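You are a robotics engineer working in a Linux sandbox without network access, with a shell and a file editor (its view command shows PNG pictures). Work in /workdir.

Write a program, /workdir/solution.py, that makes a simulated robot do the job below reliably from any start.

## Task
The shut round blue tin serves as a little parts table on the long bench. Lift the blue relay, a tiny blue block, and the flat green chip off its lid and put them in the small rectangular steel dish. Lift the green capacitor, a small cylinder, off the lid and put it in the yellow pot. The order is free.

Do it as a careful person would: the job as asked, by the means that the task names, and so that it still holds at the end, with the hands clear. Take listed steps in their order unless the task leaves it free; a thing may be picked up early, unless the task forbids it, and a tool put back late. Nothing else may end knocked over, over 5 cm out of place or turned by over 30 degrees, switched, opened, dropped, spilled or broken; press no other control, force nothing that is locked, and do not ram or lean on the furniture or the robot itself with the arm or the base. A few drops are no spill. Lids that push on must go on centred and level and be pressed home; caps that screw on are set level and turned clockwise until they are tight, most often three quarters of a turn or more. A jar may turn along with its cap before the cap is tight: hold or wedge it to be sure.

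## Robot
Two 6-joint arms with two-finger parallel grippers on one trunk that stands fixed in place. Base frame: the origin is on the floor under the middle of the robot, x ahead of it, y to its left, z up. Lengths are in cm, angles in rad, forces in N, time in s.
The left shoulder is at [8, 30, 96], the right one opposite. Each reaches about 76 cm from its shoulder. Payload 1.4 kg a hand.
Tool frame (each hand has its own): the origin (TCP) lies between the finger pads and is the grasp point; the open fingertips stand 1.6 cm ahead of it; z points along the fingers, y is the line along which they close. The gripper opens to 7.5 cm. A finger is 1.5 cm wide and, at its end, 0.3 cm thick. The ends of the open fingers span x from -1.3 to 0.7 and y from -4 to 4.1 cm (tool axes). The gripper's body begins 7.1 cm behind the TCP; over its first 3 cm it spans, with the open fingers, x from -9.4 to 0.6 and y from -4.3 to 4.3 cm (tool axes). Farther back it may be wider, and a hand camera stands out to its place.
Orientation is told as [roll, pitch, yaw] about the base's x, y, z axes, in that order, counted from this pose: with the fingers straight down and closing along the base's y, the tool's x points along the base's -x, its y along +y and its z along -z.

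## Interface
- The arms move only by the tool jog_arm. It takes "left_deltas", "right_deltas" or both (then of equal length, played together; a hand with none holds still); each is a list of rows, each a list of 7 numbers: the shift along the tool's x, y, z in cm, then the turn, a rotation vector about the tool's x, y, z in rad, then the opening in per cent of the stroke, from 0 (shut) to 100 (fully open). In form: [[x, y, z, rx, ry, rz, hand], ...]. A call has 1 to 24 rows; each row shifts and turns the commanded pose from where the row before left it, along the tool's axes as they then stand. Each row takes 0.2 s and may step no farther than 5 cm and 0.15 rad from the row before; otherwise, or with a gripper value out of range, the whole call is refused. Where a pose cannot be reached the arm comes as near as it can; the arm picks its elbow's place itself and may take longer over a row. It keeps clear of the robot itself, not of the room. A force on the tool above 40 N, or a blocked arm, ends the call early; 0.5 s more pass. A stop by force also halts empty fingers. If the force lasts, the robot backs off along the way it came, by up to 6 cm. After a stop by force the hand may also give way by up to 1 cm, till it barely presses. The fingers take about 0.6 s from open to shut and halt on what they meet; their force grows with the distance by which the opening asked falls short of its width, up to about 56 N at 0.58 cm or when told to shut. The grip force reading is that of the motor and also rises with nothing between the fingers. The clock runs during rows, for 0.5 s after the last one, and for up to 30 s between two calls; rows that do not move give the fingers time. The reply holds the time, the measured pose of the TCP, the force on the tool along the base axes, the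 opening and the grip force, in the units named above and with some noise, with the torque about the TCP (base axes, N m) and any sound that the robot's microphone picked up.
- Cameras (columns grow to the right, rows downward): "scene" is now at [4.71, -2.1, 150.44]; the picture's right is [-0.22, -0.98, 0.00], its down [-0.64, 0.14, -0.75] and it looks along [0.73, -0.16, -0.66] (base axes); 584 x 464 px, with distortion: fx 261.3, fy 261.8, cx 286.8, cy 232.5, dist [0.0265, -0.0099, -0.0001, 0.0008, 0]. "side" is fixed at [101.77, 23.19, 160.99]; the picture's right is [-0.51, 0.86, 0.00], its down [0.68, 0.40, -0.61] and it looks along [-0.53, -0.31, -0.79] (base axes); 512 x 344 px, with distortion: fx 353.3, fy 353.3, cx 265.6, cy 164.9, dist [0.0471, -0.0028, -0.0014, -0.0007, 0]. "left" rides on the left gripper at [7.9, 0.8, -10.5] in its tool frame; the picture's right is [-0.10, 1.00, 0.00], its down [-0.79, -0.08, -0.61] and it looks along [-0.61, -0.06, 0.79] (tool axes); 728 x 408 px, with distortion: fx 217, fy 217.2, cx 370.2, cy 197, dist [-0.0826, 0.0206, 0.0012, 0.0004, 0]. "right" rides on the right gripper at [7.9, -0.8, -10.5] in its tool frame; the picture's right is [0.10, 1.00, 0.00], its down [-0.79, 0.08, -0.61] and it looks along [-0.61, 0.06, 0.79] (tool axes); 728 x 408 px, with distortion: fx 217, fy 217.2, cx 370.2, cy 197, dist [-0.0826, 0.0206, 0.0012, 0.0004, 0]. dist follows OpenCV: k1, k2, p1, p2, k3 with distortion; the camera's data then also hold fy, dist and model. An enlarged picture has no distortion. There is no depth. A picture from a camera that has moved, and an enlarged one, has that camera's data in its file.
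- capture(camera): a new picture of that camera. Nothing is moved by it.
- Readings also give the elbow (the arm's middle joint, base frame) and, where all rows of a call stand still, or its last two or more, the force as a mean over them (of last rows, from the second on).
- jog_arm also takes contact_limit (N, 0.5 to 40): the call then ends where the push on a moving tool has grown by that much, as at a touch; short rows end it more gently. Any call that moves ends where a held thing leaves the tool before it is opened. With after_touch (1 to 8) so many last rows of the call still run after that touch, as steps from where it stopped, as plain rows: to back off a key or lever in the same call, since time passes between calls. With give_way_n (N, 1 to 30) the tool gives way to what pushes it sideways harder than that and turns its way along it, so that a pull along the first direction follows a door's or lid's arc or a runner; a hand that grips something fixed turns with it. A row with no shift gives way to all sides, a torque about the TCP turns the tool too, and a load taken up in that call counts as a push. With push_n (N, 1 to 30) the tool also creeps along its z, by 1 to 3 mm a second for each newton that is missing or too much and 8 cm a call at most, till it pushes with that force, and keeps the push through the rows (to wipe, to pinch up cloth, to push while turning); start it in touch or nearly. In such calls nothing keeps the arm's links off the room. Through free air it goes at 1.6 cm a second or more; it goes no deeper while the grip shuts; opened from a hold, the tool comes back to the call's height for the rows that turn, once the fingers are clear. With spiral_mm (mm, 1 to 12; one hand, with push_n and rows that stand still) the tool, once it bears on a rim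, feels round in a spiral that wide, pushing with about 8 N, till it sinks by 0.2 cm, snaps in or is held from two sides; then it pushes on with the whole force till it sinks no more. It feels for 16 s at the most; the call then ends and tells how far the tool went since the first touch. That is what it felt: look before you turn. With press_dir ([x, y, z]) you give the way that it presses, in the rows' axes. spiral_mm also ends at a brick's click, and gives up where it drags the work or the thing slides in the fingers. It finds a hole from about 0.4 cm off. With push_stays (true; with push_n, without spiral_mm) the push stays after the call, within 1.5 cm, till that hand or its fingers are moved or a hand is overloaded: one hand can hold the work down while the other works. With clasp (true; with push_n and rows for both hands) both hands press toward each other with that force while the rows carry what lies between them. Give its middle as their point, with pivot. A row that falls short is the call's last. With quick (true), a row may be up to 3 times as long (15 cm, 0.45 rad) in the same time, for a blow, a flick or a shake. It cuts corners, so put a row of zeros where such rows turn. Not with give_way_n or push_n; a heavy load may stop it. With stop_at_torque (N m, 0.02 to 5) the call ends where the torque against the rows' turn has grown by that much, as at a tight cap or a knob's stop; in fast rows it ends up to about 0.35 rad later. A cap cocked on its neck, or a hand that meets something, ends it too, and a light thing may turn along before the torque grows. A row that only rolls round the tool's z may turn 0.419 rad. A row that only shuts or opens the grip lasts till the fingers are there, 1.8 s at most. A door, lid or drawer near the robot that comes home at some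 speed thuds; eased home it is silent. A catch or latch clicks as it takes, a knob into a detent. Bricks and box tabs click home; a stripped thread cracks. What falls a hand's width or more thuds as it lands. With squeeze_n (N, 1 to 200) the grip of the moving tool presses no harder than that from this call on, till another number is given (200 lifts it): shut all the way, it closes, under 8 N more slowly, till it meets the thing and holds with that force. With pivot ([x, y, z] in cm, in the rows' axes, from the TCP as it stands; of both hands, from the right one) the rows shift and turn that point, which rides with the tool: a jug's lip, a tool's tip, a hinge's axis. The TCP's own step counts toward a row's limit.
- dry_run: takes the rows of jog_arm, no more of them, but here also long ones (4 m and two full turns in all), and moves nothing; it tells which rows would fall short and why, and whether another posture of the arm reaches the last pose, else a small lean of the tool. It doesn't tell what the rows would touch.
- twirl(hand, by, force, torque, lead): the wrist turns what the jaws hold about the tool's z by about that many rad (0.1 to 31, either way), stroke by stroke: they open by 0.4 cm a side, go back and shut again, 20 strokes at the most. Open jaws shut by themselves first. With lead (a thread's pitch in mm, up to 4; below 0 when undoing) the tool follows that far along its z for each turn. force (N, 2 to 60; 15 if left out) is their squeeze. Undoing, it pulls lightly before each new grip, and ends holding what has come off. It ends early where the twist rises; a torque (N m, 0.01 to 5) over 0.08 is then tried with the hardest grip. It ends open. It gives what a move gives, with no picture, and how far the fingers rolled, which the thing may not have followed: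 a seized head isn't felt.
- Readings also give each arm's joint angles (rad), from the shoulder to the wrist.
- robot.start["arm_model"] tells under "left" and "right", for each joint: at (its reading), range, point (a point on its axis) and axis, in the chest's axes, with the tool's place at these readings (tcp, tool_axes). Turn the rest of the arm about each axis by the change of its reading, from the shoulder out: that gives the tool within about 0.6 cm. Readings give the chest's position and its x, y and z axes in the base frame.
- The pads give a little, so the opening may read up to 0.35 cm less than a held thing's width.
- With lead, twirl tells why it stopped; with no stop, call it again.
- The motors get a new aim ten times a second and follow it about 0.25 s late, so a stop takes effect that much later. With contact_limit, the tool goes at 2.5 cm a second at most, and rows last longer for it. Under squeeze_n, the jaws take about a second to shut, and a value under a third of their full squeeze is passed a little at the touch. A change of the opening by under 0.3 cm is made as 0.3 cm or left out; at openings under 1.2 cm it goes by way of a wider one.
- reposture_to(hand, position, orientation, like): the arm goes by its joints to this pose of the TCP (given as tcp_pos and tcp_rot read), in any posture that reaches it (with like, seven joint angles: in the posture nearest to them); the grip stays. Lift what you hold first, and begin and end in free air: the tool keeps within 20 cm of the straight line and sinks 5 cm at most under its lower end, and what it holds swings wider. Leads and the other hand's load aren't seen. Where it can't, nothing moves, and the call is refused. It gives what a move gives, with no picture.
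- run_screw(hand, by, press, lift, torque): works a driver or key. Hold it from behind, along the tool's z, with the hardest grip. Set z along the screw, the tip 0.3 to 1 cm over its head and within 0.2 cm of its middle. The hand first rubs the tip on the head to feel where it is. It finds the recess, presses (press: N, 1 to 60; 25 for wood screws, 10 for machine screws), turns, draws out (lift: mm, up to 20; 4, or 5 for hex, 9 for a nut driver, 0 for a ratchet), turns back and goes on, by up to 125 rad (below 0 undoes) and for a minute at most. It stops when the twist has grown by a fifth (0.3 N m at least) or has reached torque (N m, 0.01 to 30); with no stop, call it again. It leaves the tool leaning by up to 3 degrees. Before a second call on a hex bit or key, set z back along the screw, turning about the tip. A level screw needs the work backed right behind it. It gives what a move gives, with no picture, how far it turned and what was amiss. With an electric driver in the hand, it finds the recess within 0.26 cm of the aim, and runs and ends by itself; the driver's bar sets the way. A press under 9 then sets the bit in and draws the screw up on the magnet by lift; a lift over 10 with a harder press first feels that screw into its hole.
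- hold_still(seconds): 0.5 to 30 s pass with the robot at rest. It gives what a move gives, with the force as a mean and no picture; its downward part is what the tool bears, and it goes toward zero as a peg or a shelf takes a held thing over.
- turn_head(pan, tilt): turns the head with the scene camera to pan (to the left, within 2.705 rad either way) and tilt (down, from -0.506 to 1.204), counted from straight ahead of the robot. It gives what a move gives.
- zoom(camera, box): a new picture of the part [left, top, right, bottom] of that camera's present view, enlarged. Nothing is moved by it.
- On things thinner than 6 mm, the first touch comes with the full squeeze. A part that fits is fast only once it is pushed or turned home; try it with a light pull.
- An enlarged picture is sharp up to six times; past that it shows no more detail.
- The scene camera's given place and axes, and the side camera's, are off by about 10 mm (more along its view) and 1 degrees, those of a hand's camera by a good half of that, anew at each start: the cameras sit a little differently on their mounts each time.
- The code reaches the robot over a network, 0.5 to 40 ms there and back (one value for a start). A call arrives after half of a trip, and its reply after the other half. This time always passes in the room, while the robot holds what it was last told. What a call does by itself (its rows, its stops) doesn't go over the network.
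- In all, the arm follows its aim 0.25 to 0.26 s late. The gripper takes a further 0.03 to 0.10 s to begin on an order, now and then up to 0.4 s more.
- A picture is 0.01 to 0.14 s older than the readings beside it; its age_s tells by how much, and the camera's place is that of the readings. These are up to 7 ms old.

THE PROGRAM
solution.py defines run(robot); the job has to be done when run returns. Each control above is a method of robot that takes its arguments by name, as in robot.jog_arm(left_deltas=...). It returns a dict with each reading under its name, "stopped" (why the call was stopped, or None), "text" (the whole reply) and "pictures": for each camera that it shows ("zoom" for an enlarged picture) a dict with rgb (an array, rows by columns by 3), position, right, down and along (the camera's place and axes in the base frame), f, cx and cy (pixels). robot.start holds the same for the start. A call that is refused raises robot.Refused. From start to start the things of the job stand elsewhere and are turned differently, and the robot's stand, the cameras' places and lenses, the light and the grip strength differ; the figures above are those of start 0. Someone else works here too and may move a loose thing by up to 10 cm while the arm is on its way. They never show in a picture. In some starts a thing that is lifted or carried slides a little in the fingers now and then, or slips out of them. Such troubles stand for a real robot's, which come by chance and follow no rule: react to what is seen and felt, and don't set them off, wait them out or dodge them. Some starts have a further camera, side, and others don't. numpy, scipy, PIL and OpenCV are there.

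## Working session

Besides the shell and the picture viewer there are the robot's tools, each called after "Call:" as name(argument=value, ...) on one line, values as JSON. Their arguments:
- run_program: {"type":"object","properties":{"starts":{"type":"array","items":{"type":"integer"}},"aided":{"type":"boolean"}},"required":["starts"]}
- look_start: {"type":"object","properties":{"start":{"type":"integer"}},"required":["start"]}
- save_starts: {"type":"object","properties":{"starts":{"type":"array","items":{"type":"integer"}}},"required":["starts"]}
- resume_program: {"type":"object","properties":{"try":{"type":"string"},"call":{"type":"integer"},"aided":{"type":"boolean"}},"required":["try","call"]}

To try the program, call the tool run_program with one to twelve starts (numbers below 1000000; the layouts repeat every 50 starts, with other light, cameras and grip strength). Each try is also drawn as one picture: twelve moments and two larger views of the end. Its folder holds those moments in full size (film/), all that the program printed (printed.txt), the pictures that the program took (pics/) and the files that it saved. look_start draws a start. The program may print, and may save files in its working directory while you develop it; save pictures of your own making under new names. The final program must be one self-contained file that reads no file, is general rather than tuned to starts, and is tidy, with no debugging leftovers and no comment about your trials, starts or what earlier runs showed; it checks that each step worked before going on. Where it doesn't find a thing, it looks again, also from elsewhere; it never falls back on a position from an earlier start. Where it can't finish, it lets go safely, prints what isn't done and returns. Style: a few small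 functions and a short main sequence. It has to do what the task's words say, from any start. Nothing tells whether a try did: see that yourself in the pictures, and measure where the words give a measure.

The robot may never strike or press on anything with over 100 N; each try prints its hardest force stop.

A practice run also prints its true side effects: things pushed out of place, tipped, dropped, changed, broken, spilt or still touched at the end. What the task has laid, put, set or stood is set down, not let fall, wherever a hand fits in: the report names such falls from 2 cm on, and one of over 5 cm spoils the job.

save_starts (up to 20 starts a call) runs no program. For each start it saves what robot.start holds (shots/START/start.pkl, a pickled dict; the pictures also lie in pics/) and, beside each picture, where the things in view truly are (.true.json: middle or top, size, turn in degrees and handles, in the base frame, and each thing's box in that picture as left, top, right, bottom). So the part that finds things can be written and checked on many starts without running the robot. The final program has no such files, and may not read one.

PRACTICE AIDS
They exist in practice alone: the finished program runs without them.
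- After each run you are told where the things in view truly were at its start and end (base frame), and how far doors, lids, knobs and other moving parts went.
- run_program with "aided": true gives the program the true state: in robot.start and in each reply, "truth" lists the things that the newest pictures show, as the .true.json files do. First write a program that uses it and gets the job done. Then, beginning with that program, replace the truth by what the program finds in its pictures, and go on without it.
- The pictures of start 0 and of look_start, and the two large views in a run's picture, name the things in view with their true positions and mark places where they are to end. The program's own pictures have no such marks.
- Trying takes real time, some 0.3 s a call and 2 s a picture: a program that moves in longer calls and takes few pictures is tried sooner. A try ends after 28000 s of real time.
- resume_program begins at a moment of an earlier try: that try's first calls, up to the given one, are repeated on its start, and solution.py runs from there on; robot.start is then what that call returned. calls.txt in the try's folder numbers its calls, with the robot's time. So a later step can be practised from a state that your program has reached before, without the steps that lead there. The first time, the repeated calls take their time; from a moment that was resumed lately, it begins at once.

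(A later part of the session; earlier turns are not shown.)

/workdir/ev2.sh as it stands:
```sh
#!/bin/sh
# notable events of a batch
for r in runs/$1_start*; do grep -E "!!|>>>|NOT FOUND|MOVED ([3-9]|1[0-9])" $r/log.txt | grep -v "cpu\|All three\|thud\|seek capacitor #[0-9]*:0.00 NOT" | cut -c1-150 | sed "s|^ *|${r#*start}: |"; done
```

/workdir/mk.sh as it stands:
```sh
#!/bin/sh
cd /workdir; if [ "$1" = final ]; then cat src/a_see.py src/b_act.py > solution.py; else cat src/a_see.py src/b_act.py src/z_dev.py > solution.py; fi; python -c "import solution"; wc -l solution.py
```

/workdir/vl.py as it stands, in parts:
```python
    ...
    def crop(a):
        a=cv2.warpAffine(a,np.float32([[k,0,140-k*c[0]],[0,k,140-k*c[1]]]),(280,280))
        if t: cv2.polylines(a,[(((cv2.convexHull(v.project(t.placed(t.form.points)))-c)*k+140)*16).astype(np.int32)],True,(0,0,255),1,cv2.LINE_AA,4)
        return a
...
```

Call:
run_program(starts=[302,308,311,317,307,322,312,300,304,325,343,349], aided=true)

```text
start 302: the program ran to its end; ended at 146 s after 155 calls; force stops 0; side effects: none; picture: runs/031_start302/film.png
truly, at the start (base frame, cm): bulged capacitor middle [45.9, -8.9, 88.2], turned 180.0 degrees; yellow pot middle [68.2, -23.1, 83.0], turned -30.0 degrees; relay middle [43.7, -1.0, 87.8], turned -180.0 degrees; screw dish middle [48.4, 14.0, 78.9], turned 159.0 degrees; memory chip middle [50.0, 2.8, 87.3], turned -180.0 degrees; lid middle [50.0, -4.0, 86.8], turned -180.0 degrees; biscuit tin middle [50.0, -4.0, 82.2], turned -180.0 degrees; power board middle [69.0, -53.0, 81.3], turned -87.0 degrees
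truly, at the end (base frame, cm): bulged capacitor middle [69.3, -22.3, 79.8], turned -45.0 degrees; yellow pot middle [68.6, -23.2, 83.0], turned -29.0 degrees; relay middle [46.2, 14.8, 79.3], turned 161.0 degrees; screw dish middle [48.4, 14.0, 78.9], turned 159.0 degrees; memory chip middle [50.2, 13.3, 78.7], turned 179.0 degrees; lid middle [50.0, -4.0, 86.8], turned 180.0 degrees; biscuit tin middle [50.0, -4.0, 82.2], turned 180.0 degrees
#155 All three parts are in place.
#155 cpu 19 s

start 308: the program ran to its end; ended at 146 s after 153 calls; force stops 0; side effects: none; picture: runs/031_start308/film.png
truly, at the start (base frame, cm): bulged capacitor middle [50.9, -8.9, 88.2], turned 180.0 degrees; yellow pot middle [71.5, -24.2, 83.0], turned -139.0 degrees; relay middle [48.7, -1.0, 87.8], turned -180.0 degrees; screw dish middle [55.8, 12.4, 78.9], turned 89.0 degrees; memory chip middle [55.0, 2.8, 87.3], turned -180.0 degrees; lid middle [55.0, -4.0, 86.8], turned -180.0 degrees; biscuit tin middle [55.0, -4.0, 82.2], turned -180.0 degrees; power board middle [74.0, -53.0, 81.3], turned -87.0 degrees
truly, at the end (base frame, cm): bulged capacitor middle [72.9, -24.4, 79.2], turned 164.0 degrees; yellow pot middle [71.6, -24.2, 83.0], turned -139.0 degrees; relay middle [55.7, 10.2, 79.3], turned 168.0 degrees; screw dish middle [56.1, 12.3, 78.9], turned 88.0 degrees; memory chip middle [56.8, 13.9, 78.7], turned 177.0 degrees; lid middle [55.1, -4.0, 86.8], turned 180.0 degrees; biscuit tin middle [55.1, -4.0, 82.2], turned 180.0 degrees
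#153 All three parts are in place.
#153 cpu 18 s

start 311: the program ran to its end; ended at 146 s after 157 calls; force stops 0; side effects: none; picture: runs/031_start311/film.png
truly, at the start (base frame, cm): bulged capacitor middle [50.9, -8.9, 88.2], turned 180.0 degrees; yellow pot middle [66.3, -20.5, 83.0], turned -159.0 degrees; relay middle [48.7, -1.0, 87.8], turned -180.0 degrees; screw dish middle [53.4, 12.8, 78.9], turned -22.0 degrees; memory chip middle [55.0, 2.8, 87.3], turned -180.0 degrees; lid middle [55.0, -4.0, 86.8], turned -180.0 degrees; biscuit tin middle [55.0, -4.0, 82.2], turned -180.0 degrees; power board middle [74.0, -53.0, 81.3], turned -87.0 degrees
truly, at the end (base frame, cm): bulged capacitor middle [66.4, -21.6, 79.8], turned 98.0 degrees; yellow pot middle [66.7, -20.5, 83.0], turned -159.0 degrees; relay middle [51.5, 13.7, 79.3], turned 158.0 degrees; screw dish middle [53.6, 12.7, 78.9], turned -21.0 degrees; memory chip middle [55.4, 12.3, 78.7], turned 176.0 degrees; lid middle [55.0, -4.0, 86.8], turned 180.0 degrees; biscuit tin middle [55.0, -4.0, 82.2], turned 180.0 degrees
#157 All three parts are in place.
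#157 cpu 19 s

start 317: the program ran to its end; ended at 148 s after 159 calls; force stops 0; side effects: none; picture: runs/031_start317/film.png
truly, at the start (base frame, cm): bulged capacitor middle [50.9, -8.9, 88.2], turned 180.0 degrees; yellow pot middle [71.0, -24.4, 83.0], turned 68.0 degrees; relay middle [48.7, -1.0, 87.8], turned -180.0 degrees; screw dish middle [52.9, 14.4, 78.9], turned 58.0 degrees; memory chip middle [55.0, 2.8, 87.3], turned -180.0 degrees; lid middle [55.0, -4.0, 86.8], turned -180.0 degrees; biscuit tin middle [55.0, -4.0, 82.2], turned -180.0 degrees; power board middle [74.0, -53.0, 81.3], turned -87.0 degrees
truly, at the end (base frame, cm): bulged capacitor middle [71.5, -23.6, 79.2], turned -46.0 degrees; yellow pot middle [71.3, -24.4, 83.0], turned 69.0 degrees; relay middle [52.6, 16.7, 79.3], turned -129.0 degrees; screw dish middle [53.0, 14.4, 78.9], turned 58.0 degrees; memory chip middle [52.6, 13.0, 78.7], turned -179.0 degrees; lid middle [55.0, -4.0, 86.8], turned 180.0 degrees; biscuit tin middle [55.0, -4.0, 82.2], turned 180.0 degrees
#159 All three parts are in place.
#159 cpu 20 s

start 307: the program ran to its end; ended at 142 s after 152 calls; force stops 0; side effects: none; picture: runs/031_start307/film.png
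truly, at the start (base frame, cm): bulged capacitor middle [45.9, -3.9, 88.2], turned 180.0 degrees; yellow pot middle [60.2, -24.3, 83.0], turned -120.0 degrees; relay middle [43.7, 4.0, 87.8], turned -180.0 degrees; screw dish middle [52.8, 17.3, 78.9], turned 177.0 degrees; memory chip middle [50.0, 7.8, 87.3], turned -180.0 degrees; lid middle [50.0, 1.0, 86.8], turned -180.0 degrees; biscuit tin middle [50.0, 1.0, 82.2], turned -180.0 degrees; power board middle [69.0, -48.0, 81.3], turned -87.0 degrees; timing board middle [58.0, -66.0, 80.6], turned -85.0 degrees
truly, at the end (base frame, cm): bulged capacitor middle [61.5, -24.1, 79.2], turned -2.0 degrees; yellow pot middle [60.4, -24.3, 83.0], turned -120.0 degrees; relay middle [50.4, 17.4, 79.3], turned 178.0 degrees; screw dish middle [52.8, 17.3, 78.9], turned 177.0 degrees; memory chip middle [55.1, 17.2, 78.7], turned 178.0 degrees; lid middle [50.0, 1.0, 86.8], turned 180.0 degrees; biscuit tin middle [50.0, 1.0, 82.2], turned -180.0 degrees; power board middle [69.0, -48.0, 81.3], turned -87.0 degrees
#152 All three parts are in place.
#152 cpu 19 s

start 322: the program ran to its end; ended at 152 s after 161 calls; force stops 0; side effects: none; picture: runs/031_start322/film.png
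truly, at the start (base frame, cm): bulged capacitor middle [50.9, -8.9, 88.2], turned 180.0 degrees; yellow pot middle [58.1, -27.3, 83.0], turned -76.0 degrees; relay middle [48.7, -1.0, 87.8], turned -180.0 degrees; screw dish middle [61.3, 13.5, 78.9], turned -174.0 degrees; memory chip middle [55.0, 2.8, 87.3], turned -180.0 degrees; lid middle [55.0, -4.0, 86.8], turned -180.0 degrees; biscuit tin middle [55.0, -4.0, 82.2], turned -180.0 degrees; power board middle [74.0, -53.0, 81.3], turned -87.0 degrees
truly, at the end (base frame, cm): bulged capacitor middle [57.1, -28.5, 79.8], turned -99.0 degrees; yellow pot middle [58.1, -27.3, 83.0], turned -77.0 degrees; relay middle [59.0, 13.4, 79.3], turned -178.0 degrees; screw dish middle [61.5, 13.5, 78.9], turned -174.0 degrees; memory chip middle [64.2, 13.9, 78.7], turned 179.0 degrees; lid middle [55.1, -4.0, 86.8], turned 180.0 degrees; biscuit tin middle [55.1, -4.0, 82.2], turned 180.0 degrees
#161 All three parts are in place.
#161 cpu 21 s

start 312: the program ran to its end; ended at 147 s after 157 calls; force stops 0; side effects: none; picture: runs/031_start312/film.png
truly, at the start (base frame, cm): bulged capacitor middle [40.9, -3.9, 88.2], turned 180.0 degrees; yellow pot middle [62.5, -14.0, 83.0], turned -44.0 degrees; relay middle [38.7, 4.0, 87.8], turned -180.0 degrees; screw dish middle [40.2, 24.3, 78.9], turned -110.0 degrees; memory chip middle [45.0, 7.8, 87.3], turned -180.0 degrees; lid middle [45.0, 1.0, 86.8], turned -180.0 degrees; biscuit tin middle [45.0, 1.0, 82.2], turned -180.0 degrees; power board middle [64.0, -48.0, 81.3], turned -87.0 degrees; timing board middle [53.0, -66.0, 80.6], turned -85.0 degrees; television chassis middle [62.0, -66.0, 81.5], turned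 -90.0 degrees
truly, at the end (base frame, cm): bulged capacitor middle [61.7, -13.8, 79.8], turned -176.0 degrees; yellow pot middle [63.0, -13.9, 83.0], turned -45.0 degrees; relay middle [38.8, 22.1, 79.3], turned -119.0 degrees; screw dish middle [40.2, 24.3, 78.9], turned -111.0 degrees; memory chip middle [41.2, 25.8, 78.7], turned -177.0 degrees; lid middle [45.0, 1.0, 86.8], turned 180.0 degrees; power board middle [64.0, -48.0, 81.3], turned -87.0 degrees; biscuit tin middle [45.0, 1.0, 82.2], turned 180.0 degrees; timing board middle [53.0, -66.0, 80.6], turned -85.0 degrees
#157 All three parts are in place.
#157 cpu 21 s

start 300: the program ran to its end; ended at 147 s after 157 calls; force stops 0; side effects: none; picture: runs/031_start300/film.png
truly, at the start (base frame, cm): bulged capacitor middle [50.9, -3.9, 88.2], turned 180.0 degrees; yellow pot middle [67.0, -23.4, 83.0], turned -103.0 degrees; relay middle [48.7, 4.0, 87.8], turned -180.0 degrees; screw dish middle [67.1, 19.5, 78.9], turned -65.0 degrees; memory chip middle [55.0, 7.8, 87.3], turned -180.0 degrees; lid middle [55.0, 1.0, 86.8], turned -180.0 degrees; biscuit tin middle [55.0, 1.0, 82.2], turned -180.0 degrees; power board middle [74.0, -48.0, 81.3], turned -87.0 degrees; timing board middle [63.0, -66.0, 80.6], turned -85.0 degrees
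truly, at the end (base frame, cm): bulged capacitor middle [67.9, -24.0, 79.8], turned -175.0 degrees; yellow pot middle [67.7, -23.5, 83.0], turned -99.0 degrees; relay middle [66.0, 21.9, 79.3], turned -153.0 degrees; screw dish middle [67.5, 19.5, 78.9], turned -66.0 degrees; memory chip middle [68.5, 18.0, 78.7], turned -180.0 degrees; lid middle [55.0, 1.0, 86.8], turned 180.0 degrees
#157 All three parts are in place.
#157 cpu 18 s

start 304: the program ran to its end; ended at 151 s after 158 calls; force stops 0; side effects: none; picture: runs/031_start304/film.png
truly, at the start (base frame, cm): bulged capacitor middle [50.9, -8.9, 88.2], turned 180.0 degrees; yellow pot middle [74.3, -22.7, 83.0], turned -107.0 degrees; relay middle [48.7, -1.0, 87.8], turned -180.0 degrees; screw dish middle [68.3, 19.4, 78.9], turned 90.0 degrees; memory chip middle [55.0, 2.8, 87.3], turned -180.0 degrees; lid middle [55.0, -4.0, 86.8], turned -180.0 degrees; biscuit tin middle [55.0, -4.0, 82.2], turned -180.0 degrees; power board middle [74.0, -53.0, 81.3], turned -87.0 degrees
truly, at the end (base frame, cm): bulged capacitor middle [74.9, -22.9, 79.2], turned 127.0 degrees; yellow pot middle [74.3, -22.9, 83.0], turned -107.0 degrees; relay middle [68.2, 21.5, 79.3], turned -172.0 degrees; screw dish middle [68.5, 19.4, 78.9], turned 90.0 degrees; memory chip middle [68.6, 17.7, 78.7], turned 178.0 degrees; lid middle [55.2, -4.1, 86.8], turned -180.0 degrees; biscuit tin middle [55.2, -4.1, 82.2], turned -180.0 degrees
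#158 All three parts are in place.
#158 cpu 17 s

start 325: the program ran to its end; ended at 153 s after 164 calls; force stops 0; side effects: none; picture: runs/031_start325/film.png
truly, at the start (base frame, cm): bulged capacitor middle [50.9, -8.9, 88.2], turned 180.0 degrees; yellow pot middle [54.5, -29.7, 83.0], turned -101.0 degrees; relay middle [48.7, -1.0, 87.8], turned -180.0 degrees; screw dish middle [58.0, 15.5, 78.9], turned -106.0 degrees; memory chip middle [55.0, 2.8, 87.3], turned -180.0 degrees; lid middle [55.0, -4.0, 86.8], turned -180.0 degrees; biscuit tin middle [55.0, -4.0, 82.2], turned -180.0 degrees; power board middle [74.0, -53.0, 81.3], turned -87.0 degrees
truly, at the end (base frame, cm): bulged capacitor middle [55.5, -30.3, 79.2], turned -118.0 degrees; yellow pot middle [54.3, -29.6, 83.0], turned -101.0 degrees; relay middle [58.5, 17.8, 79.3], turned 172.0 degrees; screw dish middle [58.0, 15.7, 78.9], turned -107.0 degrees; memory chip middle [58.1, 14.1, 78.7], turned 173.0 degrees; lid middle [55.1, -4.0, 86.8], turned 180.0 degrees; biscuit tin middle [55.1, -4.0, 82.2], turned 180.0 degrees
#164 All three parts are in place.
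#164 cpu 22 s

start 343: the program ran to its end; ended at 140 s after 149 calls; force stops 0; side effects: none; picture: runs/031_start343/film.png
truly, at the start (base frame, cm): bulged capacitor middle [45.9, -8.9, 88.2], turned 180.0 degrees; yellow pot middle [46.2, -25.3, 83.0], turned 69.0 degrees; relay middle [43.7, -1.0, 87.8], turned -180.0 degrees; screw dish middle [51.7, 16.5, 78.9], turned -30.0 degrees; memory chip middle [50.0, 2.8, 87.3], turned -180.0 degrees; lid middle [50.0, -4.0, 86.8], turned -180.0 degrees; biscuit tin middle [50.0, -4.0, 82.2], turned -180.0 degrees; power board middle [69.0, -53.0, 81.3], turned -87.0 degrees
truly, at the end (base frame, cm): bulged capacitor middle [46.2, -24.5, 79.2], turned -158.0 degrees; yellow pot middle [46.3, -25.3, 83.0], turned 69.0 degrees; relay middle [49.2, 17.8, 79.3], turned 161.0 degrees; screw dish middle [51.7, 16.5, 78.9], turned -30.0 degrees; memory chip middle [53.7, 15.8, 78.7], turned 179.0 degrees; lid middle [50.0, -4.0, 86.8], turned 180.0 degrees; biscuit tin middle [50.0, -4.0, 82.2], turned -180.0 degrees
#149 All three parts are in place.
#149 cpu 19 s

start 349: the program ran to its end; ended at 138 s after 145 calls; force stops 0; side effects: none; picture: runs/031_start349/film.png
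truly, at the start (base frame, cm): bulged capacitor middle [45.9, -8.9, 88.2], turned 180.0 degrees; yellow pot middle [58.3, -20.9, 83.0], turned 74.0 degrees; relay middle [43.7, -1.0, 87.8], turned -180.0 degrees; screw dish middle [47.5, 18.4, 78.9], turned -173.0 degrees; memory chip middle [50.0, 2.8, 87.3], turned -180.0 degrees; lid middle [50.0, -4.0, 86.8], turned -180.0 degrees; biscuit tin middle [50.0, -4.0, 82.2], turned -180.0 degrees; power board middle [69.0, -53.0, 81.3], turned -87.0 degrees
truly, at the end (base frame, cm): bulged capacitor middle [60.3, -21.7, 79.8], turned 68.0 degrees; yellow pot middle [58.4, -20.9, 83.0], turned 74.0 degrees; relay middle [44.8, 18.2, 79.3], turned -178.0 degrees; screw dish middle [47.5, 18.4, 78.9], turned -173.0 degrees; memory chip middle [49.9, 18.7, 78.7], turned -177.0 degrees; lid middle [50.0, -4.0, 86.8], turned 180.0 degrees; biscuit tin middle [50.0, -4.0, 82.2], turned 180.0 degrees
#145 All three parts are in place.
#145 cpu 18 s
```

```bash
cd /workdir && ./ev2.sh 031 | grep -v "seek [a-z]*  NOT\|seek capacitor.*NOT"; for r in runs/031_start*; do echo "$r $(tail -7 $r/log.txt | grep -E 'seek (chip|relay)' | sed 's/foot.*//' | tr -s ' \n' ' ')"; done; sed -n '/home_in left dish/,$p' runs/030_start233/log.txt | grep -v "TRUTH\|level\|seek cap\|seek pot" | tail -22 | cut -c1-150
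```

```text
304: seek chip #32:0.97 foot [52.93  2.69 86.46] dz 0.04 yaw 3 h 0.9 MOVED 3.1
308: seek relay #70:0.88 foot [52.6   3.15 84.68] dz -0.06 yaw -3 h 1.95 MOVED 5.5
311: seek chip #31:0.97 foot [53.23  1.02 87.58] dz 0.03 yaw 3 h 0.9 MOVED 3.0
312: seek chip #101:0.13 NOT FOUND
runs/031_start300  seek chip #155:0.87 seek relay #156:0.90 
runs/031_start302  seek chip #153:0.87 seek relay #154:0.91 
runs/031_start304  seek chip #156:0.88 seek relay #157:0.91 
runs/031_start307  seek chip #150:0.79 seek relay #151:0.88 
runs/031_start308  seek chip #151:0.84 seek relay #152:0.93 
runs/031_start311  seek chip #155:0.87 seek relay #156:0.91 
runs/031_start312  seek chip #155:0.87 seek relay #156:0.88 
runs/031_start317  seek chip #157:0.82 seek relay #158:0.88 
runs/031_start322  seek chip #159:0.57 seek relay #160:0.78 
runs/031_start325  seek chip #162:0.83 seek relay #163:0.91 
runs/031_start343  seek chip #147:0.86 seek relay #148:0.86 
runs/031_start349  seek chip #143:0.73 seek relay #144:0.88 
      plan [55.12  2.08 86.11] head 2 tilt 38 open 3.5 room 1.00 slack 5.0 (0.1s)
   #130 grip 3.55 -> gap 3.53 force 0.2 tip moved [-0.01 -0.01  0.01]
      lower #137: 3.57/0.86 2.27/0.77 1.16/0.86 0.34/0.99 0.36/1.52 0.32/1.98 0.37/0.55 end [ 0.08 -0.12  0.37] Fmax 5.9
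      seek relay #139:0.75 foot [55.31  1.94 86.13] dz -0.20 yaw 177 h 1.95
   #140 grip 0.00 -> gap 1.57 force 13.2 tip moved [-0.17  0.14 -0.02]
 home_in left dish
      plan [75.13 17.41 78.68] head -10 tilt 54 open 2.4 room 0.87 slack 2.1 (0.7s)
      seek dish #143:0.98 foot [73.37 18.8  77.55] dz -0.07 yaw 123 h 1.8 MOVED 1.0
      seek chip #144:0.91 foot [71.98 19.25 77.67] dz 0.05 yaw 8 h 0.9
      plan [75.4  17.52 78.46] head -10 tilt 54 open 2.4 room 0.65 slack 2.4 (0.4s)
      seek dish #147:0.93 foot [73.58 18.83 77.65] dz 0.03 yaw 122 h 1.8
      seek chip #148:0.00 #149:0.00 NOT FOUND
      plan [75.6  17.52 78.56] head -10 tilt 54 open 2.4 room 0.75 slack 2.5 (0.6s)
      lower #155: 5.54/0.30 4.65/0.62 3.39/0.56 2.37/0.74 1.30/0.87 0.27/0.93 end [-0.04 -0.04  0.27] Fmax 1.3
   #156 grip 2.37 -> gap 2.34 force 0.0 tip moved [-0.02 -0.02 -0.02]
#158 MAP
      seek dish #162:0.97 foot [73.09 19.01 77.58] dz -0.03 yaw 125 h 1.8
      seek chip #164:0.90 foot [71.6  19.47 77.7 ] dz 0.08 yaw 9 h 0.9
      seek relay #165:0.90 foot [75.1  17.99 77.66] dz 0.04 yaw -7 h 1.95 MOVED 1.1
      tin [61.02 -0.97 77.62]
>>> All three parts are in place.
>>> cpu 21 s
```

```bash
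cd /workdir && ./mk.sh final && cp solution.py final_c.py && rm -rf src_032 && cp -r src src_032 && diff final_b.py final_c.py; ls -d runs/*_start{401,503,605,706,809,913,1014,1115,1216,1318,1447,1538} 2>/dev/null
```

```text
797 solution.py
584a585,595
> def dish_spots(scene, out):
>     """Places in the dish, with costs: the first part keeps to the far end or a side of it."""
>     placed = [scene[name] for name in ("chip", "relay") if is_done(scene, name)]
>     ends, across = (-3.1, -2.7, -2.2, -1.6, 1.6, 2.2, 2.7, 3.1), (-2, -1.5, -1, 0, 1, 1.5, 2)
>     for x, y, gap in product(ends, across, (0, 1)):
>         spot = np.array([x, y, 0.3 + gap])
>         crowds = (placed[0].beside(scene["dish"].placed(spot)) < 1 if placed
>                   else x * out[0] < -0.6 and abs(y) < 1.5)
>         yield spot, 0.3 * abs(abs(x) - 2.2) + 0.15 * y ** 2 + 3 * (gap + crowds)
> 
> 
586c597,598
<     """Where to let go: at one end of the dish, down in the pot's mouth, or on the lid."""
---
>     """Where to let go: in the dish, down in the pot's mouth, or on the lid."""
>     out = unit((scene[target].foot - hand.shoulder) * FLAT) @ turn(UP * scene[target].yaw)
588,590c600
<         ends, across = (-3.1, -2.7, -2.2, -1.6, 1.6, 2.2, 2.7, 3.1), (-2, -1, 0, 1, 2)
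<         spots = [((x, y, 0.3 + gap), 0.3 * abs(abs(x) - 2.2) + 0.15 * y ** 2 + 3 * gap)
<                  for x, y, gap in product(ends, across, (0, 1))]
---
>         spots = list(dish_spots(scene, out))
592d601
<         out = unit((scene["pot"].foot - hand.shoulder) * FLAT)
```

Call:
run_program(starts=[401,503,605,706,809,913,1014,1115,1216,1318,1447,1538])

```text
start 401: the program ran to its end; ended at 153 s after 170 calls; force stops 0; side effects: none; picture: runs/032_start401/film.png
truly, at the start (base frame, cm): bulged capacitor middle [50.9, -3.9, 88.2], turned 180.0 degrees; yellow pot middle [63.9, -16.5, 83.0], turned 38.0 degrees; relay middle [48.7, 4.0, 87.8], turned -180.0 degrees; screw dish middle [64.6, 24.6, 78.9], turned -84.0 degrees; memory chip middle [55.0, 7.8, 87.3], turned -180.0 degrees; lid middle [55.0, 1.0, 86.8], turned -180.0 degrees; biscuit tin middle [55.0, 1.0, 82.2], turned -180.0 degrees; power board middle [74.0, -48.0, 81.3], turned -87.0 degrees; timing board middle [63.0, -66.0, 80.6], turned -85.0 degrees
truly, at the end (base frame, cm): bulged capacitor middle [62.8, -17.8, 79.2], turned -142.0 degrees; yellow pot middle [63.8, -16.5, 83.0], turned 38.0 degrees; relay middle [64.0, 26.8, 79.3], turned -169.0 degrees; screw dish middle [64.9, 24.6, 78.9], turned -84.0 degrees; memory chip middle [65.4, 23.1, 78.7], turned -177.0 degrees; lid middle [55.0, 1.0, 86.8], turned 180.0 degrees
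All three parts are in place.

start 503: the program ran to its end; ended at 151 s after 157 calls; force stops 0; side effects: none; picture: runs/032_start503/film.png
truly, at the start (base frame, cm): bulged capacitor middle [50.9, -8.9, 88.2], turned 180.0 degrees; yellow pot middle [71.9, -25.1, 83.0], turned -152.0 degrees; relay middle [48.7, -1.0, 87.8], turned -180.0 degrees; screw dish middle [61.6, 20.3, 78.9], turned 23.0 degrees; memory chip middle [55.0, 2.8, 87.3], turned -180.0 degrees; lid middle [55.0, -4.0, 86.8], turned -180.0 degrees; biscuit tin middle [55.0, -4.0, 82.2], turned -180.0 degrees; power board middle [74.0, -53.0, 81.3], turned -87.0 degrees
truly, at the end (base frame, cm): bulged capacitor middle [70.7, -24.3, 79.2], turned 137.0 degrees; yellow pot middle [71.9, -25.0, 83.0], turned -152.0 degrees; relay middle [59.0, 19.6, 79.3], turned -164.0 degrees; screw dish middle [61.6, 20.3, 78.9], turned 23.0 degrees; memory chip middle [63.5, 20.9, 78.7], turned 179.0 degrees; lid middle [55.0, -4.0, 86.8], turned 180.0 degrees; biscuit tin middle [55.0, -4.0, 82.2], turned 180.0 degrees
All three parts are in place.

start 605: the program ran to its end; ended at 174 s after 180 calls; force stops 0; side effects: none; picture: runs/032_start605/film.png
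truly, at the start (base frame, cm): bulged capacitor middle [50.9, -3.9, 88.2], turned 180.0 degrees; yellow pot middle [72.3, -13.1, 83.0], turned 150.0 degrees; relay middle [48.7, 4.0, 87.8], turned -180.0 degrees; screw dish middle [60.9, 22.6, 78.9], turned 29.0 degrees; memory chip middle [55.0, 7.8, 87.3], turned -180.0 degrees; lid middle [55.0, 1.0, 86.8], turned -180.0 degrees; biscuit tin middle [55.0, 1.0, 82.2], turned -180.0 degrees; power board middle [74.0, -48.0, 81.3], turned -87.0 degrees; timing board middle [63.0, -66.0, 80.6], turned -85.0 degrees
truly, at the end (base frame, cm): bulged capacitor middle [72.9, -13.3, 79.2], turned 56.0 degrees; yellow pot middle [72.4, -13.1, 83.0], turned 150.0 degrees; relay middle [58.7, 21.4, 79.3], turned -170.0 degrees; screw dish middle [61.0, 22.6, 78.9], turned 29.0 degrees; memory chip middle [63.2, 23.3, 78.7], turned -179.0 degrees; lid middle [55.0, 1.0, 86.8], turned 180.0 degrees
Trouble: it slipped out of the fingers
All three parts are in place.

start 706: the program ran to its end; ended at 153 s after 163 calls; force stops 0; side effects: none; picture: runs/032_start706/film.png
truly, at the start (base frame, cm): bulged capacitor middle [50.9, -8.9, 88.2], turned 180.0 degrees; yellow pot middle [71.1, -21.3, 83.0], turned 140.0 degrees; relay middle [48.7, -1.0, 87.8], turned -180.0 degrees; screw dish middle [63.1, 20.2, 78.9], turned -27.0 degrees; memory chip middle [55.0, 2.8, 87.3], turned -180.0 degrees; lid middle [55.0, -4.0, 86.8], turned -180.0 degrees; biscuit tin middle [55.0, -4.0, 82.2], turned -180.0 degrees; power board middle [74.0, -53.0, 81.3], turned -87.0 degrees
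truly, at the end (base frame, cm): bulged capacitor middle [70.4, -22.0, 79.2], turned 107.0 degrees; yellow pot middle [71.2, -21.2, 83.0], turned 140.0 degrees; relay middle [60.9, 21.4, 79.3], turned 160.0 degrees; screw dish middle [63.2, 20.2, 78.9], turned -27.0 degrees; memory chip middle [65.0, 19.4, 78.7], turned -180.0 degrees; lid middle [55.0, -4.0, 86.8], turned 180.0 degrees; biscuit tin middle [55.0, -4.0, 82.2], turned 180.0 degrees
All three parts are in place.

start 809: the program ran to its end; ended at 145 s after 164 calls; force stops 0; side effects: none; picture: runs/032_start809/film.png
truly, at the start (base frame, cm): bulged capacitor middle [50.9, -3.9, 88.2], turned 180.0 degrees; yellow pot middle [55.3, -24.5, 83.0], turned 1.0 degrees; relay middle [48.7, 4.0, 87.8], turned -180.0 degrees; screw dish middle [49.5, 23.9, 78.9], turned 153.0 degrees; memory chip middle [55.0, 7.8, 87.3], turned -180.0 degrees; lid middle [55.0, 1.0, 86.8], turned -180.0 degrees; biscuit tin middle [55.0, 1.0, 82.2], turned -180.0 degrees; power board middle [74.0, -48.0, 81.3], turned -87.0 degrees; timing board middle [63.0, -66.0, 80.6], turned -85.0 degrees
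truly, at the end (base frame, cm): bulged capacitor middle [55.6, -24.4, 79.2], turned 161.0 degrees; yellow pot middle [55.3, -24.3, 83.0], turned 1.0 degrees; relay middle [47.5, 24.9, 79.3], turned 162.0 degrees; screw dish middle [49.7, 24.1, 78.9], turned 153.0 degrees; memory chip middle [51.4, 23.4, 78.7], turned 180.0 degrees; lid middle [55.0, 1.0, 86.8], turned 180.0 degrees
All three parts are in place.

start 913: the program ran to its end; ended at 150 s after 159 calls; force stops 0; side effects: none; picture: runs/032_start913/film.png
truly, at the start (base frame, cm): bulged capacitor middle [50.9, -3.9, 88.2], turned 180.0 degrees; yellow pot middle [52.4, -24.7, 83.0], turned 112.0 degrees; relay middle [48.7, 4.0, 87.8], turned -180.0 degrees; screw dish middle [55.7, 24.6, 78.9], turned -63.0 degrees; memory chip middle [55.0, 7.8, 87.3], turned -180.0 degrees; lid middle [55.0, 1.0, 86.8], turned -180.0 degrees; biscuit tin middle [55.0, 1.0, 82.2], turned -180.0 degrees; power board middle [74.0, -48.0, 81.3], turned -87.0 degrees; timing board middle [63.0, -66.0, 80.6], turned -85.0 degrees
truly, at the end (base frame, cm): bulged capacitor middle [53.2, -25.3, 79.2], turned 100.0 degrees; yellow pot middle [52.3, -24.7, 83.0], turned 112.0 degrees; relay middle [54.5, 26.4, 79.3], turned 112.0 degrees; screw dish middle [55.8, 24.6, 78.9], turned -63.0 degrees; memory chip middle [57.0, 23.2, 78.7], turned -179.0 degrees; lid middle [55.0, 1.0, 86.8], turned 180.0 degrees
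All three parts are in place.

start 1014: the program ran to its end; ended at 145 s after 154 calls; force stops 0; side effects: none; picture: runs/032_start1014/film.png
truly, at the start (base frame, cm): bulged capacitor middle [50.9, -3.9, 88.2], turned 180.0 degrees; yellow pot middle [64.3, -19.7, 83.0], turned 163.0 degrees; relay middle [48.7, 4.0, 87.8], turned -180.0 degrees; screw dish middle [61.2, 23.1, 78.9], turned -150.0 degrees; memory chip middle [55.0, 7.8, 87.3], turned -180.0 degrees; lid middle [55.0, 1.0, 86.8], turned -180.0 degrees; biscuit tin middle [55.0, 1.0, 82.2], turned -180.0 degrees; power board middle [74.0, -48.0, 81.3], turned -87.0 degrees; timing board middle [63.0, -66.0, 80.6], turned -85.0 degrees
truly, at the end (base frame, cm): bulged capacitor middle [64.8, -21.3, 79.2], turned -69.0 degrees; yellow pot middle [64.6, -19.7, 83.0], turned 164.0 degrees; relay middle [58.9, 22.1, 79.3], turned -161.0 degrees; screw dish middle [61.2, 23.1, 78.9], turned -150.0 degrees; memory chip middle [63.3, 24.0, 78.7], turned -179.0 degrees; lid middle [55.1, 1.0, 86.8], turned 180.0 degrees
All three parts are in place.

start 1115: the program ran to its end; ended at 141 s after 151 calls; force stops 0; side effects: none; picture: runs/032_start1115/film.png
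truly, at the start (base frame, cm): bulged capacitor middle [50.9, -3.9, 88.2], turned 180.0 degrees; yellow pot middle [49.7, -16.4, 83.0], turned -101.0 degrees; relay middle [48.7, 4.0, 87.8], turned -180.0 degrees; screw dish middle [50.8, 23.6, 78.9], turned -99.0 degrees; memory chip middle [55.0, 7.8, 87.3], turned -180.0 degrees; lid middle [55.0, 1.0, 86.8], turned -180.0 degrees; biscuit tin middle [55.0, 1.0, 82.2], turned -180.0 degrees; power board middle [74.0, -48.0, 81.3], turned -87.0 degrees; timing board middle [63.0, -66.0, 80.6], turned -85.0 degrees
truly, at the end (base frame, cm): bulged capacitor middle [49.7, -16.7, 79.2], turned -166.0 degrees; yellow pot middle [49.7, -16.4, 83.0], turned -101.0 degrees; relay middle [50.7, 25.9, 79.3], turned -179.0 degrees; screw dish middle [50.9, 23.6, 78.9], turned -99.0 degrees; memory chip middle [51.1, 22.1, 78.7], turned -179.0 degrees; lid middle [55.0, 1.0, 86.8], turned 180.0 degrees
All three parts are in place.

start 1216: the program ran to its end; ended at 142 s after 153 calls; force stops 0; side effects: none; picture: runs/032_start1216/film.png
truly, at the start (base frame, cm): bulged capacitor middle [50.9, -3.9, 88.2], turned 180.0 degrees; yellow pot middle [50.3, -22.4, 83.0], turned -27.0 degrees; relay middle [48.7, 4.0, 87.8], turned -180.0 degrees; screw dish middle [49.1, 20.5, 78.9], turned -1.0 degrees; memory chip middle [55.0, 7.8, 87.3], turned -180.0 degrees; lid middle [55.0, 1.0, 86.8], turned -180.0 degrees; biscuit tin middle [55.0, 1.0, 82.2], turned -180.0 degrees; power board middle [74.0, -48.0, 81.3], turned -87.0 degrees; timing board middle [63.0, -66.0, 80.6], turned -85.0 degrees
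truly, at the end (base frame, cm): bulged capacitor middle [50.2, -21.7, 79.2], turned -100.0 degrees; yellow pot middle [50.4, -22.4, 83.0], turned -27.0 degrees; relay middle [46.7, 20.6, 79.3], turned 179.0 degrees; screw dish middle [49.2, 20.5, 78.9], turned -1.0 degrees; memory chip middle [51.9, 20.5, 78.7], turned 179.0 degrees; lid middle [55.0, 1.0, 86.8], turned 180.0 degrees
All three parts are in place.

start 1318: the program ran to its end; ended at 152 s after 171 calls; force stops 0; side effects: none; picture: runs/032_start1318/film.png
truly, at the start (base frame, cm): bulged capacitor middle [50.9, -3.9, 88.2], turned 180.0 degrees; yellow pot middle [74.2, -23.6, 83.0], turned -153.0 degrees; relay middle [48.7, 4.0, 87.8], turned -180.0 degrees; screw dish middle [64.9, 23.0, 78.9], turned -102.0 degrees; memory chip middle [55.0, 7.8, 87.3], turned -180.0 degrees; lid middle [55.0, 1.0, 86.8], turned -180.0 degrees; biscuit tin middle [55.0, 1.0, 82.2], turned -180.0 degrees; power board middle [74.0, -48.0, 81.3], turned -87.0 degrees; timing board middle [63.0, -66.0, 80.6], turned -85.0 degrees
truly, at the end (base frame, cm): bulged capacitor middle [73.0, -23.1, 79.2], turned -83.0 degrees; yellow pot middle [74.2, -23.6, 83.0], turned -153.0 degrees; relay middle [65.5, 20.9, 79.3], turned 157.0 degrees; screw dish middle [65.1, 23.0, 78.9], turned -102.0 degrees; memory chip middle [65.9, 24.7, 78.7], turned -173.0 degrees; lid middle [55.0, 1.0, 86.8], turned 180.0 degrees
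All three parts are in place.

start 1447: the program ran to its end; ended at 159 s after 167 calls; force stops 0; side effects: none; picture: runs/032_start1447/film.png
truly, at the start (base frame, cm): bulged capacitor middle [55.9, -8.9, 88.2], turned 180.0 degrees; yellow pot middle [55.2, -26.6, 83.0], turned -79.0 degrees; relay middle [53.7, -1.0, 87.8], turned -180.0 degrees; screw dish middle [73.7, 14.1, 78.9], turned 1.0 degrees; memory chip middle [60.0, 2.8, 87.3], turned -180.0 degrees; lid middle [60.0, -4.0, 86.8], turned -180.0 degrees; biscuit tin middle [60.0, -4.0, 82.2], turned -180.0 degrees
truly, at the end (base frame, cm): bulged capacitor middle [56.0, -26.4, 79.2], turned 81.0 degrees; yellow pot middle [55.1, -26.6, 83.0], turned -79.0 degrees; relay middle [70.6, 15.7, 79.3], turned -175.0 degrees; screw dish middle [73.7, 14.2, 78.9], turned 2.0 degrees; memory chip middle [71.9, 12.5, 78.7], turned 177.0 degrees; lid middle [60.2, -4.1, 86.8], turned -180.0 degrees
All three parts are in place.

start 1538: the program ran to its end; ended at 176 s after 196 calls; force stops 0; side effects: none; picture: runs/032_start1538/film.png
truly, at the start (base frame, cm): bulged capacitor middle [55.9, -8.9, 88.2], turned 180.0 degrees; yellow pot middle [78.3, -27.6, 83.0], turned 177.0 degrees; relay middle [53.7, -1.0, 87.8], turned -180.0 degrees; screw dish middle [69.7, 19.1, 78.9], turned 154.0 degrees; memory chip middle [60.0, 2.8, 87.3], turned -180.0 degrees; lid middle [60.0, -4.0, 86.8], turned -180.0 degrees; biscuit tin middle [60.0, -4.0, 82.2], turned -180.0 degrees
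truly, at the end (base frame, cm): bulged capacitor middle [77.2, -27.3, 79.2], turned -15.0 degrees; yellow pot middle [78.4, -27.6, 83.0], turned 177.0 degrees; relay middle [68.3, 19.8, 79.3], turned 172.0 degrees; screw dish middle [70.0, 19.1, 78.9], turned 154.0 degrees; memory chip middle [72.2, 18.0, 78.7], turned 159.0 degrees; lid middle [60.2, -4.1, 86.8], turned -180.0 degrees
All three parts are in place.
```

```bash
cd /workdir && python - <<'E'
from PIL import Image, ImageDraw
import glob
def maps(s):
    calls=[l.split() for l in open(f'runs/032_start{s}/calls.txt')]
    fs=sorted(glob.glob(f'runs/032_start{s}/pics/*_zoom.png'))
    out=[];k=0
    for c in calls:
        if c[3]=='turn_head': out.append(k)
        if c[3]=='zoom': k+=1
    assert k==len(fs),(k,len(fs))
    return fs,out
W,H=300,238;im=Image.new('RGB',(W*6,H*3))
for i,s in enumerate((401,503,605,706,809,913,1014,1115,1216,1318,1447,1538)):
    fs,m=maps(s);p=Image.open(fs[m[-1]+1]).convert('RGB');w,h=p.size;p=p.crop((w//8,h//6,7*w//8,int(h*.78)));p.thumbnail((W,H));ImageDraw.Draw(p).text((4,4),str(s),fill='red');im.paste(p,(i%6*W,i//6*150))
fs,m=maps(605)
for j,k in enumerate(m):
    p=Image.open(fs[k+1]).convert('RGB');w,h=p.size;p=p.crop((w//8,h//6,7*w//8,int(h*.78)));p.thumbnail((360,300));ImageDraw.Draw(p).text((4,4),f'605 map {j}',fill='red');im.paste(p,(j*360,400))
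im.crop((0,0,1800,640)).save('v/ends2.png')
E
cmp solution.py runs/032_start605/solution.py && echo same
```

```text
same
```

View /workdir/v/ends2.png

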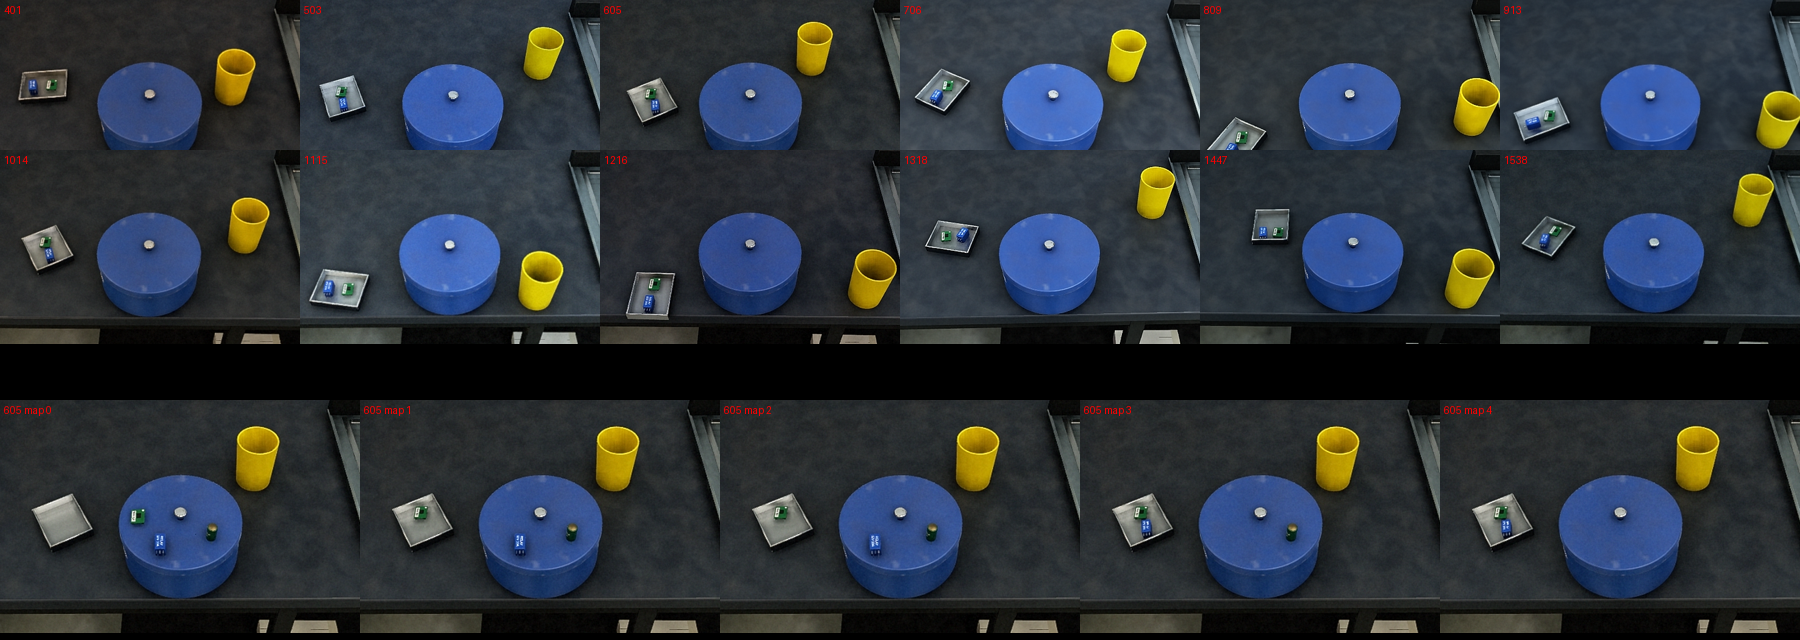

